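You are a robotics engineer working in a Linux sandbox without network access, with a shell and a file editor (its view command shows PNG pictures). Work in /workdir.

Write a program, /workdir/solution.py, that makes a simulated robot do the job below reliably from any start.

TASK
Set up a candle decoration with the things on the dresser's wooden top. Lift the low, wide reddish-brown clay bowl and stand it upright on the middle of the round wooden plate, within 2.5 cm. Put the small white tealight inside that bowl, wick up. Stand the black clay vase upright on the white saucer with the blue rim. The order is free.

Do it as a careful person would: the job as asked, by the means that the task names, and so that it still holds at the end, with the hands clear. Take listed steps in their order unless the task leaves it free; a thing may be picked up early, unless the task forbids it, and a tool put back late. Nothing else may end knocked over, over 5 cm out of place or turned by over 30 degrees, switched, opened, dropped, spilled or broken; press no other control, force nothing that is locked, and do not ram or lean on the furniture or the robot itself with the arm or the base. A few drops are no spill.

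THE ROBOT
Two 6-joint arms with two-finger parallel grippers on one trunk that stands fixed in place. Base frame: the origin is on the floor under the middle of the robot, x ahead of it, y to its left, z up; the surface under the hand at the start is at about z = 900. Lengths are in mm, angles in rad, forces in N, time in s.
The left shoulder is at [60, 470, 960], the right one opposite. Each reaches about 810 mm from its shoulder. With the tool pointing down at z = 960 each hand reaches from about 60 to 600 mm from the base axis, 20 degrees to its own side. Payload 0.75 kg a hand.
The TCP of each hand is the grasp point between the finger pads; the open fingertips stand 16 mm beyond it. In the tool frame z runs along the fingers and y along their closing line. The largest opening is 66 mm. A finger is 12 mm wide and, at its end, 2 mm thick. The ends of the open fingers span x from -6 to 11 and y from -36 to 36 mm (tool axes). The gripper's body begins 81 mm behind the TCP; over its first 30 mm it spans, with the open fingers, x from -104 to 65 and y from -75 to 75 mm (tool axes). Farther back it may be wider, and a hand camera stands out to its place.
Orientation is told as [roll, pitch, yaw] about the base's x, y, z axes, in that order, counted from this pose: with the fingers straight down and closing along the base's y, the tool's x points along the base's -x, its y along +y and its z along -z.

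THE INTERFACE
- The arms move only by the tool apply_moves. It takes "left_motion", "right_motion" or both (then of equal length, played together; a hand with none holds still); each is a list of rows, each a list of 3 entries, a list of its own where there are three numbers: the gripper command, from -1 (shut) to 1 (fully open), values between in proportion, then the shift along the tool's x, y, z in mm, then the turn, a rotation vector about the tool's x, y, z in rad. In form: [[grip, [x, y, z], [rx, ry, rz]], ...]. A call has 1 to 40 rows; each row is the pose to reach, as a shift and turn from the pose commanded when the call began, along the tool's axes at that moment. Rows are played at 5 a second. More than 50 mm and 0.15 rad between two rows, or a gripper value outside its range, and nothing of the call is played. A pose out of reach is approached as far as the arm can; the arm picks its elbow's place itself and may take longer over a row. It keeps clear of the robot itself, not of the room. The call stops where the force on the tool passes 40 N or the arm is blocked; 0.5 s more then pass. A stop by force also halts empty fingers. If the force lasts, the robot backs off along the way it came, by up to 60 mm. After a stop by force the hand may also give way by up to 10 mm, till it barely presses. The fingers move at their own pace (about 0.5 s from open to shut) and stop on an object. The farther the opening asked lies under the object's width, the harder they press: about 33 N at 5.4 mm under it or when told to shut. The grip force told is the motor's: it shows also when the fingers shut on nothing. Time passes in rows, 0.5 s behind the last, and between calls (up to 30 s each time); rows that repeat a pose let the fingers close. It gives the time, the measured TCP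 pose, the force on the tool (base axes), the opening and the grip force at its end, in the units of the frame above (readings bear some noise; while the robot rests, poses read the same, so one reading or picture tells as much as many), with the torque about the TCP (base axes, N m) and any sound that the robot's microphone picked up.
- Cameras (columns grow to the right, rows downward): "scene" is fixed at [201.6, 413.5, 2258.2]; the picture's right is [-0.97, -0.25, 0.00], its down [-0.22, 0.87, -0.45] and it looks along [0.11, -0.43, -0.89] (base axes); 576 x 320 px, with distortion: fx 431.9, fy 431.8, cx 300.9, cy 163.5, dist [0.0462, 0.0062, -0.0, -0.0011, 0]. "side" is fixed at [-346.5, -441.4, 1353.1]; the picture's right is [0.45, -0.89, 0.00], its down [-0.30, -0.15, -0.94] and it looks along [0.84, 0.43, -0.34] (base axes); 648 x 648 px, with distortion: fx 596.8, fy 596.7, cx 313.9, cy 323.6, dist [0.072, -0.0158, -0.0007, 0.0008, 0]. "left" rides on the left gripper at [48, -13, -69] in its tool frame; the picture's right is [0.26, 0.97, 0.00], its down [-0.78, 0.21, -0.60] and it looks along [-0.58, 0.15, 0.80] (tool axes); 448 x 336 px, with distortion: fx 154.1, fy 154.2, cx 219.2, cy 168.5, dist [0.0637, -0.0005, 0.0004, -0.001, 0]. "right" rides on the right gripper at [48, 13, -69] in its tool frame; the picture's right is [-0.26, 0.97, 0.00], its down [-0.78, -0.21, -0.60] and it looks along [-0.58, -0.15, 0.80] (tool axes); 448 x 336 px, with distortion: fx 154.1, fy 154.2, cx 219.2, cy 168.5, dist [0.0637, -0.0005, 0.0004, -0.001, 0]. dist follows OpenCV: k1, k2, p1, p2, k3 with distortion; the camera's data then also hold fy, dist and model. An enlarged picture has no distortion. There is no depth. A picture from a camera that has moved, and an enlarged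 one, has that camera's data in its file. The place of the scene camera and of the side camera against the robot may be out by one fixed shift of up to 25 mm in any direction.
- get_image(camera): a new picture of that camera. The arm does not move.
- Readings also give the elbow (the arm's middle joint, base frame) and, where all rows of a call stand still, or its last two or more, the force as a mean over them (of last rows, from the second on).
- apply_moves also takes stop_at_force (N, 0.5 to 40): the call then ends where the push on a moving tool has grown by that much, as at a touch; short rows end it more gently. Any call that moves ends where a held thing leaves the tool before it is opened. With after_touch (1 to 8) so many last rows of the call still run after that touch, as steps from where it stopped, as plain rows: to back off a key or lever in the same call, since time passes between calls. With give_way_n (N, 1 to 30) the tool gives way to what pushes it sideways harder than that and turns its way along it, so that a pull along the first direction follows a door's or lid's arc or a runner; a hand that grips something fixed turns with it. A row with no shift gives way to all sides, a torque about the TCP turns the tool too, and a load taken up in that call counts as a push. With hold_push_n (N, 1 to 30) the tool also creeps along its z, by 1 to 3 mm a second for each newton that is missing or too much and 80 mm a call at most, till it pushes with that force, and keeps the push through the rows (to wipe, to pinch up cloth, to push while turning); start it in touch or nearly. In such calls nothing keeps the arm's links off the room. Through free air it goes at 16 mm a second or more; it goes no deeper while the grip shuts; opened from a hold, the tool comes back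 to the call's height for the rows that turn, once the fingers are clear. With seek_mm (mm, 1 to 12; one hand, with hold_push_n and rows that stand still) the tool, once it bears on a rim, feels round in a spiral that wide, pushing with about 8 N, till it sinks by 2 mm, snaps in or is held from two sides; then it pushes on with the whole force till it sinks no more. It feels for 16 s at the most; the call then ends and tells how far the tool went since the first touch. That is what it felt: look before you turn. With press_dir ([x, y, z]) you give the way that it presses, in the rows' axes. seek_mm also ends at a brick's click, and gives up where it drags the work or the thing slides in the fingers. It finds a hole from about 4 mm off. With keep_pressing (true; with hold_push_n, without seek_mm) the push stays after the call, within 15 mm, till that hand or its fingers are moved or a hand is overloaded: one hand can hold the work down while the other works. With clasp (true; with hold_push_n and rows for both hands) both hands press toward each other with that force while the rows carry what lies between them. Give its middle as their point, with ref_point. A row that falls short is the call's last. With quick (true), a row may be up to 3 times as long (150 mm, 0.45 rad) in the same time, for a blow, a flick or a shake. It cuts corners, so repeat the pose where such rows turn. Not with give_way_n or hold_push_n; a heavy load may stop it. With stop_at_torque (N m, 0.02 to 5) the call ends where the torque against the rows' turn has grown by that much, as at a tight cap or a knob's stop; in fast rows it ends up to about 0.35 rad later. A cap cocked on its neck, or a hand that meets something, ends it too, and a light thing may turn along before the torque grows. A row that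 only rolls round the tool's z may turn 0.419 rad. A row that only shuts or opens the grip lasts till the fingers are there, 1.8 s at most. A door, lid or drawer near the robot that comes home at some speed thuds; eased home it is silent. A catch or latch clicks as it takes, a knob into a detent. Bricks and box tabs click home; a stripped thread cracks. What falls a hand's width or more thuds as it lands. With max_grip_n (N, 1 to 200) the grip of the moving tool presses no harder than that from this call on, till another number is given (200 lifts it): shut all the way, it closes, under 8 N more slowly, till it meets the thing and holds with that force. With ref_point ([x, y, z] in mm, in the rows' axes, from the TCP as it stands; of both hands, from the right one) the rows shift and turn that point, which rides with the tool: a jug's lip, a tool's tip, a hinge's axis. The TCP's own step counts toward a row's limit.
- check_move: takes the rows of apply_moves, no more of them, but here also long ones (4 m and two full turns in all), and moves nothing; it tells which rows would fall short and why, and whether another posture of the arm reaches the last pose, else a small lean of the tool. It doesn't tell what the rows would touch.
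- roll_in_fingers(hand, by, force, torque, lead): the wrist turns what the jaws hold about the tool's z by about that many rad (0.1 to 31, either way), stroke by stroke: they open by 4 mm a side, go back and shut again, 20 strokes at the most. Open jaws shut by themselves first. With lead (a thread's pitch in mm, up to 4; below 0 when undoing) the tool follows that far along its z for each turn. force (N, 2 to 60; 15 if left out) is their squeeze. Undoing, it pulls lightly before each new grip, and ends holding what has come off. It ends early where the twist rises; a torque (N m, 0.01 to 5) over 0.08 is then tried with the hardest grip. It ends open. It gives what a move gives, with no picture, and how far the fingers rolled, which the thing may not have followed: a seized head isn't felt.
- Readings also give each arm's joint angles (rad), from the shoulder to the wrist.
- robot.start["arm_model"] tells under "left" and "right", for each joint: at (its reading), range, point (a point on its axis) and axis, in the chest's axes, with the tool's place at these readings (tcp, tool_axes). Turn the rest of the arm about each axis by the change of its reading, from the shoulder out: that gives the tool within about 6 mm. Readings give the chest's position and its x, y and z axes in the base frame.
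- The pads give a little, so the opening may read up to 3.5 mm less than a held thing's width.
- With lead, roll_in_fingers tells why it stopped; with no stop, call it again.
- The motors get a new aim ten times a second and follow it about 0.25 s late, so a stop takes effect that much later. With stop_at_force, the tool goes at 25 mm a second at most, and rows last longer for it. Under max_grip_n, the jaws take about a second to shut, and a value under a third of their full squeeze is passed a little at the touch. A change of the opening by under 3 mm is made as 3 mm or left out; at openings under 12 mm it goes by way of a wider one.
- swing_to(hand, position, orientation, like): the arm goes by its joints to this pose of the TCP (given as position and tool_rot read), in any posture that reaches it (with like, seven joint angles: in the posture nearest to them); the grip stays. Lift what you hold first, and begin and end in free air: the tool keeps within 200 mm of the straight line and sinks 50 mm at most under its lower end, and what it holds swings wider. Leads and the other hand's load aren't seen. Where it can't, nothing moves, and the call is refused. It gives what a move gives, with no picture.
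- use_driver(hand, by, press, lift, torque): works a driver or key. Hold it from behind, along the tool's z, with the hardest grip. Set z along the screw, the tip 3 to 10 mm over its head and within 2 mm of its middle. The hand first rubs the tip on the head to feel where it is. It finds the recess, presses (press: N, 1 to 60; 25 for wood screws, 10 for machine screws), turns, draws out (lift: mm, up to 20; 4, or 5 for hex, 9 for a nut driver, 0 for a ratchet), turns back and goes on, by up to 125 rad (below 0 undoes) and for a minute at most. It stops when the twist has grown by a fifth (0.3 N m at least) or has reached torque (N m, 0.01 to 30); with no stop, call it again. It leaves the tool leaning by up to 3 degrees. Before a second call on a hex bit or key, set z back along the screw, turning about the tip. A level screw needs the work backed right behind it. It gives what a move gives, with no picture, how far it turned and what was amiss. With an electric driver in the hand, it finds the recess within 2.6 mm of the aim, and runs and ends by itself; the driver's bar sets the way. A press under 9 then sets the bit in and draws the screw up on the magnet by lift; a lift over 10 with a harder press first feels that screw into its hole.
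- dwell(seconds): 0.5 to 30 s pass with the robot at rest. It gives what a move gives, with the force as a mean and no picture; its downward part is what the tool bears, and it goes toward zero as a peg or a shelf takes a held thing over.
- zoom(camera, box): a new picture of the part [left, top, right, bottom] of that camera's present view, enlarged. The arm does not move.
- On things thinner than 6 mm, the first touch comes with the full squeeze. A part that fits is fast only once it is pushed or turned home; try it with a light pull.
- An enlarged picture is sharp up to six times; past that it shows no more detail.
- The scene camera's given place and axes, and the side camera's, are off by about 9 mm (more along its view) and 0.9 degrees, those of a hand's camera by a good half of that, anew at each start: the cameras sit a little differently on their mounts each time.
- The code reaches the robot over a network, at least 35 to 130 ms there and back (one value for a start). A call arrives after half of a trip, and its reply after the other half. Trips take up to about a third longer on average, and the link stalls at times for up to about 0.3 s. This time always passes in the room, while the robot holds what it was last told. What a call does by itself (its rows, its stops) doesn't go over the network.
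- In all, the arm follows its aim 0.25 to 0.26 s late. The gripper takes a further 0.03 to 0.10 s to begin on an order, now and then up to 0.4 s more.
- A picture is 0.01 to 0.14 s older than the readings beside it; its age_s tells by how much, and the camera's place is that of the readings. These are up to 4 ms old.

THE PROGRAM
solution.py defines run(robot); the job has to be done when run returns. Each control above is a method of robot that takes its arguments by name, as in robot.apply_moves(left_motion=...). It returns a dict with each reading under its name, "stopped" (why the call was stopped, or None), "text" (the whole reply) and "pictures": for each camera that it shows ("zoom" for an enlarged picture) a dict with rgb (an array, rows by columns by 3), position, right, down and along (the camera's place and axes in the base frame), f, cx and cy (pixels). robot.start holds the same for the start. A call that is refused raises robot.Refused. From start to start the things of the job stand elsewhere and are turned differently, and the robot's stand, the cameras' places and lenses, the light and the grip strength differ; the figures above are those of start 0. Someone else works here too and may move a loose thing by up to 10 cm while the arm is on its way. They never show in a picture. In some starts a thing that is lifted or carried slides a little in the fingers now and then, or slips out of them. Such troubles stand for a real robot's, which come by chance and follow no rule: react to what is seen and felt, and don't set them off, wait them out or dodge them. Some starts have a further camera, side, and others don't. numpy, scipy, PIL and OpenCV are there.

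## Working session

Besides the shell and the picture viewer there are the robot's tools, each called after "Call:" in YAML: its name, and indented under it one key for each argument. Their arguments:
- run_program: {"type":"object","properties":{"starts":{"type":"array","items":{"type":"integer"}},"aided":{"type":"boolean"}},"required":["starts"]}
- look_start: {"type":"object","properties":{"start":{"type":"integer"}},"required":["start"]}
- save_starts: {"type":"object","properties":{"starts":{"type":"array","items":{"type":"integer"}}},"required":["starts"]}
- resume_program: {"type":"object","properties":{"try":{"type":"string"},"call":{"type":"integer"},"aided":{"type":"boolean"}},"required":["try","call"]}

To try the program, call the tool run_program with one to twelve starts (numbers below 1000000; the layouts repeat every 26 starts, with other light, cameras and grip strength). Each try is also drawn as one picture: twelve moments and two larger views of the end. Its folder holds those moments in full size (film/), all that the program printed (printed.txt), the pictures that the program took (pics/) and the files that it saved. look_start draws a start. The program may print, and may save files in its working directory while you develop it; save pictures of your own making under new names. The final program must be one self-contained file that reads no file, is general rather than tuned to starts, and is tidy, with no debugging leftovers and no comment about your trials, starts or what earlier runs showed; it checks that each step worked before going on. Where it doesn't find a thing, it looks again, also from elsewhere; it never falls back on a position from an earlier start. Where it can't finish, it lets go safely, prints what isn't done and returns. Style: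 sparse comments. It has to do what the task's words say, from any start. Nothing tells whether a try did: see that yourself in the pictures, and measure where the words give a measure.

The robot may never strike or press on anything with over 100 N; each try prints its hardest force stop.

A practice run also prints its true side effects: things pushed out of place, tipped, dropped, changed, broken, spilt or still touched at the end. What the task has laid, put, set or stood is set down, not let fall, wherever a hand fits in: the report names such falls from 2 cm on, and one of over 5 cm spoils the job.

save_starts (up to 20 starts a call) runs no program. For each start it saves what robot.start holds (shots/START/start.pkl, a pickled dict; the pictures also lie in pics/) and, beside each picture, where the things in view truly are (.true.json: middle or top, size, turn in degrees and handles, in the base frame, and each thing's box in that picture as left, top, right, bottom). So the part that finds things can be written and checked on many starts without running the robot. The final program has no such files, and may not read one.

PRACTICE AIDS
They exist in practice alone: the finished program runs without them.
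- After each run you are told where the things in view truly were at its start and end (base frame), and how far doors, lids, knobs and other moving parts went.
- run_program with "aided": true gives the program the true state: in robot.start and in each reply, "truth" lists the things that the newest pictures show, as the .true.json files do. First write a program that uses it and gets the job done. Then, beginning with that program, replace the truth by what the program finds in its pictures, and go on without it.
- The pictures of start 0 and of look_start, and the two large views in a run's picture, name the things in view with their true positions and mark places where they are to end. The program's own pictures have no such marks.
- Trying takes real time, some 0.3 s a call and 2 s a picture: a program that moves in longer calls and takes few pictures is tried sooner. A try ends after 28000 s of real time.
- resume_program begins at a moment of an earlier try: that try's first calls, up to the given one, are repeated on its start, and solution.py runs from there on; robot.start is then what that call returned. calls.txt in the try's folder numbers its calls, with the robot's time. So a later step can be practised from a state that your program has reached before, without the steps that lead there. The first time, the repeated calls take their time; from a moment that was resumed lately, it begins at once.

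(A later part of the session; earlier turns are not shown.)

View /workdir/view/a.png

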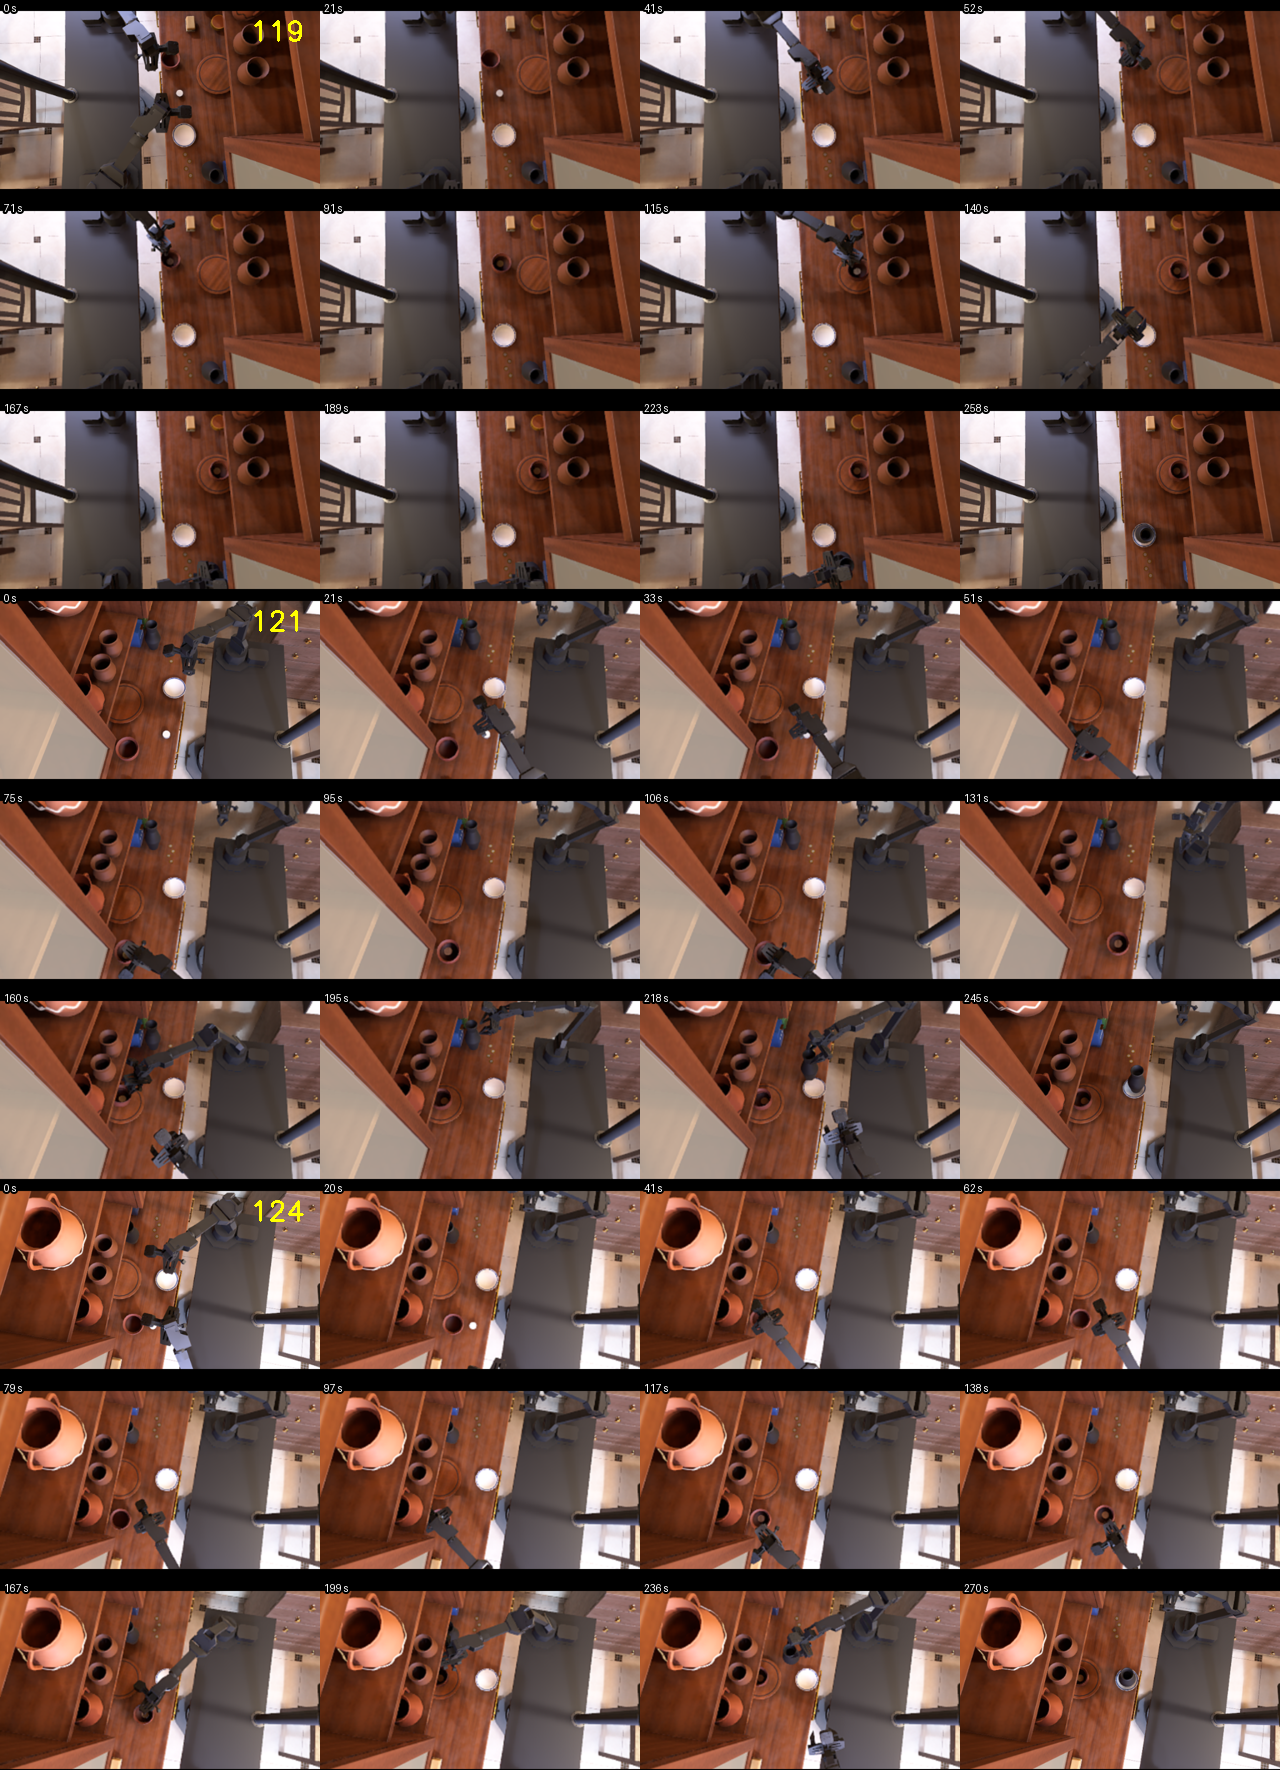

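```bash
cd /workdir && for s in 024_start124 022_start105 023_start111; do echo "== $s"; ls runs/$s/pics/*.png | head -16 | xargs -n1 basename | tr '\n' ' '; echo; grep -v apply_moves runs/$s/calls.txt | head -20 | tr '\n' ';'; echo; done; python - <<'E'
import glob,cv2,numpy as np,os
rows=[]
for s in ('024_start124','022_start105','023_start111'):
    ps=[p for p in sorted(glob.glob(f'runs/{s}/pics/*.png')) if not os.path.basename(p).startswith('000')][:12]
    t=[]
    for p in ps:
        im=cv2.resize(cv2.imread(p),(400,280),interpolation=cv2.INTER_AREA)
        cv2.putText(im,s[-3:]+' '+os.path.basename(p)[:-4],(4,18),0,0.55,(0,255,255),2); t.append(im)
    cv2.imwrite(f'view/s{s[-3:]}.png',np.vstack([np.hstack(t[i:i+4]) for i in range(0,12,4)]))
E
```

```text
== 024_start124
000_left.png 000_right.png 000_scene.png 000_side.png 006_left.png 010_right.png 011_zoom.png 015_left.png 019_left.png 021_left.png 023_left.png 031_left.png 042_left.png 050_zoom.png 054_left.png 058_left.png 
1 0.8 s swing_to;2 1.6 s swing_to;5 10.4 s get_image;8 16.2 s get_image;9 16.4 s zoom;12 23.2 s get_image;15 25.6 s get_image;17 27.5 s get_image;19 28.9 s get_image;25 41.5 s get_image;34 57.0 s get_image;40 68.7 s zoom;43 75.9 s get_image;46 78.7 s get_image;48 80.2 s get_image;54 91.8 s get_image;56 93.6 s get_image;58 95.3 s get_image;63 102.8 s get_image;67 117.1 s get_image;
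== 022_start105
000_left.png 000_right.png 000_scene.png 000_side.png 006_left.png 010_right.png 011_zoom.png 015_left.png 019_left.png 021_left.png 029_zoom.png 035_left.png 038_left.png 041_left.png 049_left.png 051_left.png 
1 0.8 s swing_to;2 1.6 s swing_to;5 9.2 s get_image;8 16.7 s get_image;9 16.9 s zoom;12 23.7 s get_image;15 26.5 s get_image;17 28.0 s get_image;23 39.0 s zoom;27 54.6 s get_image;30 58.3 s get_image;32 59.9 s get_image;38 72.1 s get_image;40 74.7 s get_image;42 77.2 s get_image;44 78.9 s get_image;49 87.4 s get_image;53 100.6 s get_image;56 103.6 s get_image;63 121.4 s zoom;
== 023_start111
000_left.png 000_right.png 000_scene.png 000_side.png 006_left.png 010_right.png 011_zoom.png 015_left.png 019_left.png 021_left.png 029_zoom.png 034_left.png 037_left.png 040_left.png 048_left.png 050_left.png 
1 0.8 s swing_to;2 1.6 s swing_to;5 9.0 s get_image;8 18.1 s get_image;9 18.3 s zoom;12 27.9 s get_image;15 31.2 s get_image;17 32.6 s get_image;23 44.6 s zoom;26 58.6 s get_image;29 61.7 s get_image;31 64.2 s get_image;37 76.7 s get_image;39 79.3 s get_image;41 81.0 s get_image;46 88.5 s get_image;50 101.8 s get_image;53 104.7 s get_image;60 123.5 s zoom;62 125.2 s zoom;
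```

View /workdir/view/s124.png

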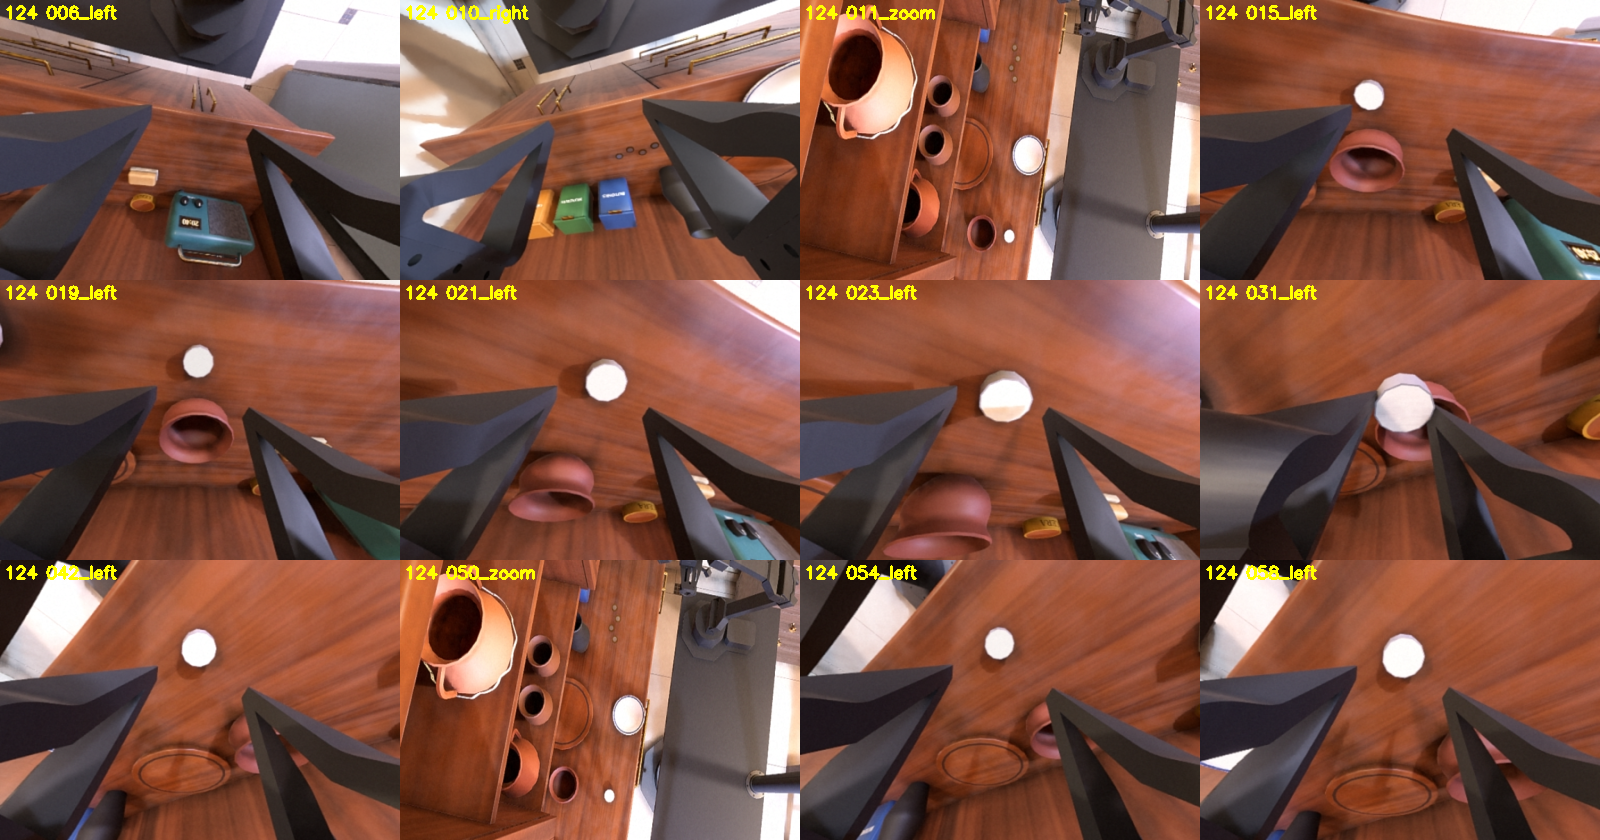

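View /workdir/view/s105.png

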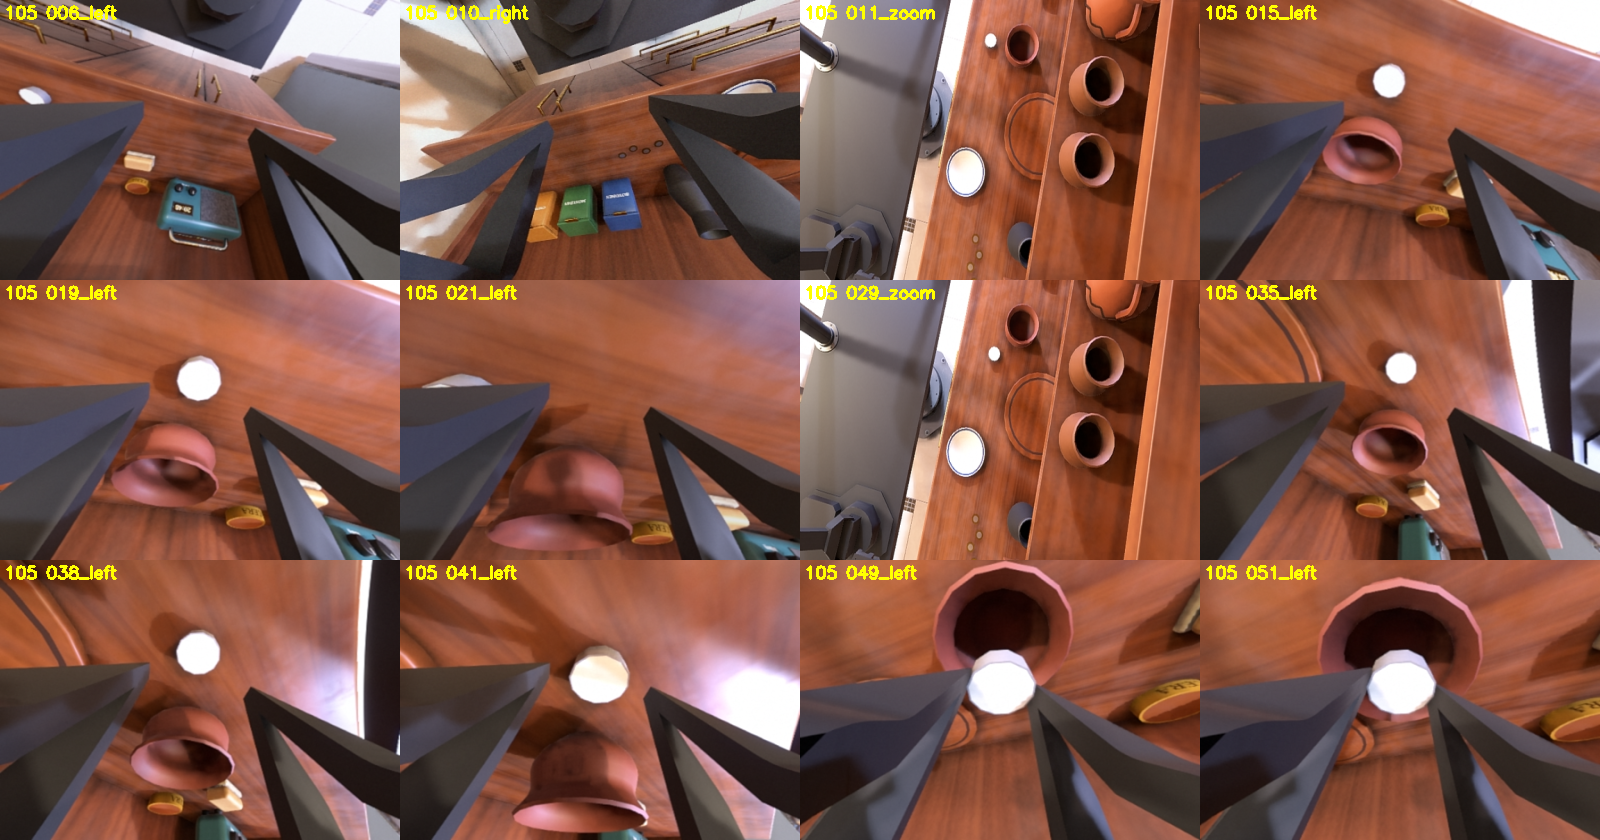

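View /workdir/view/s111.png

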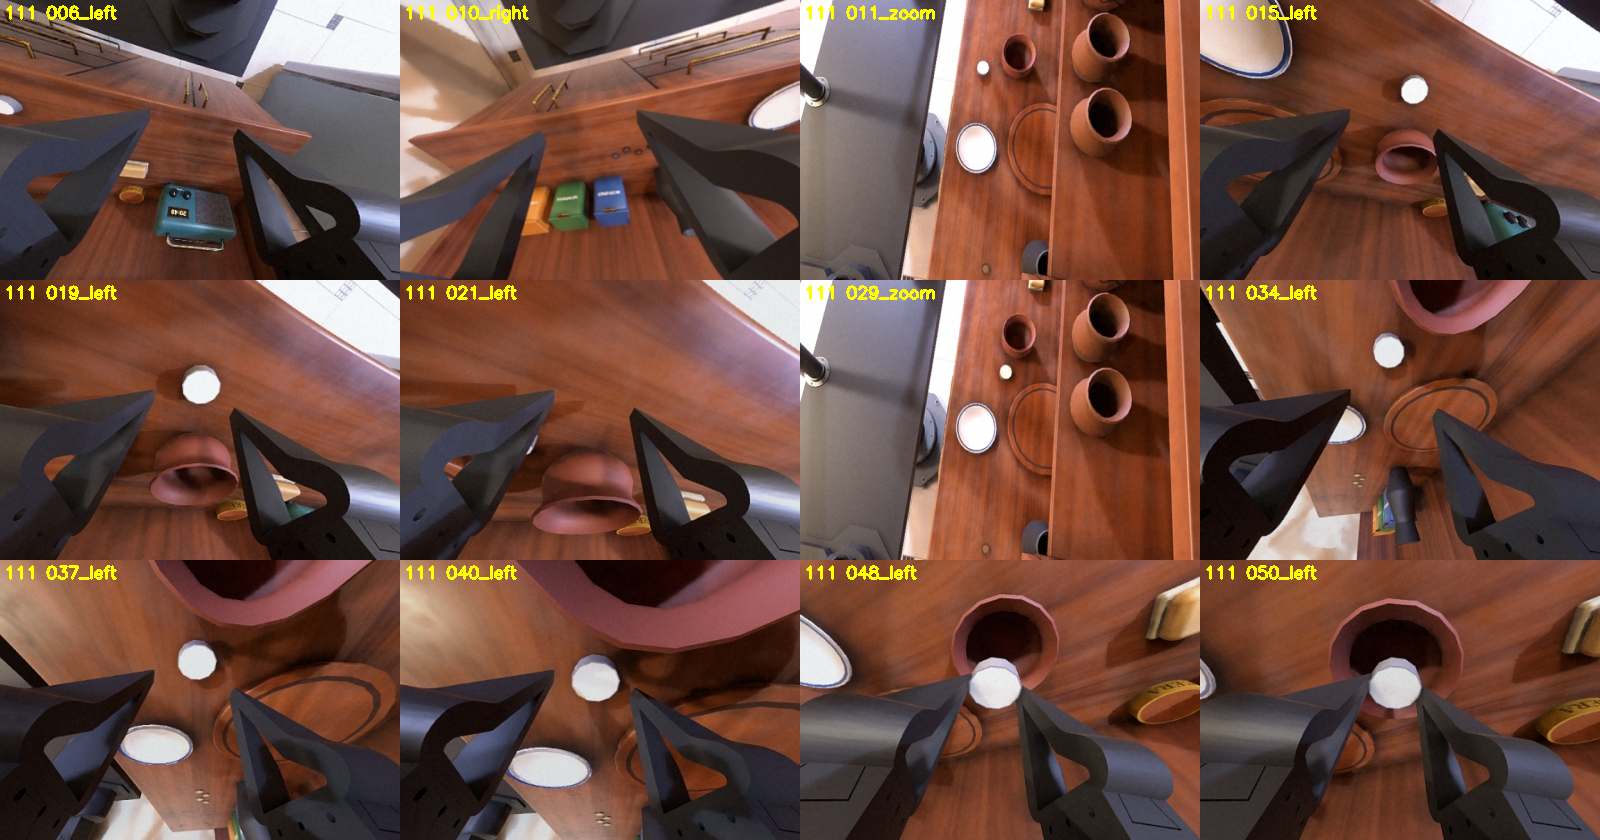

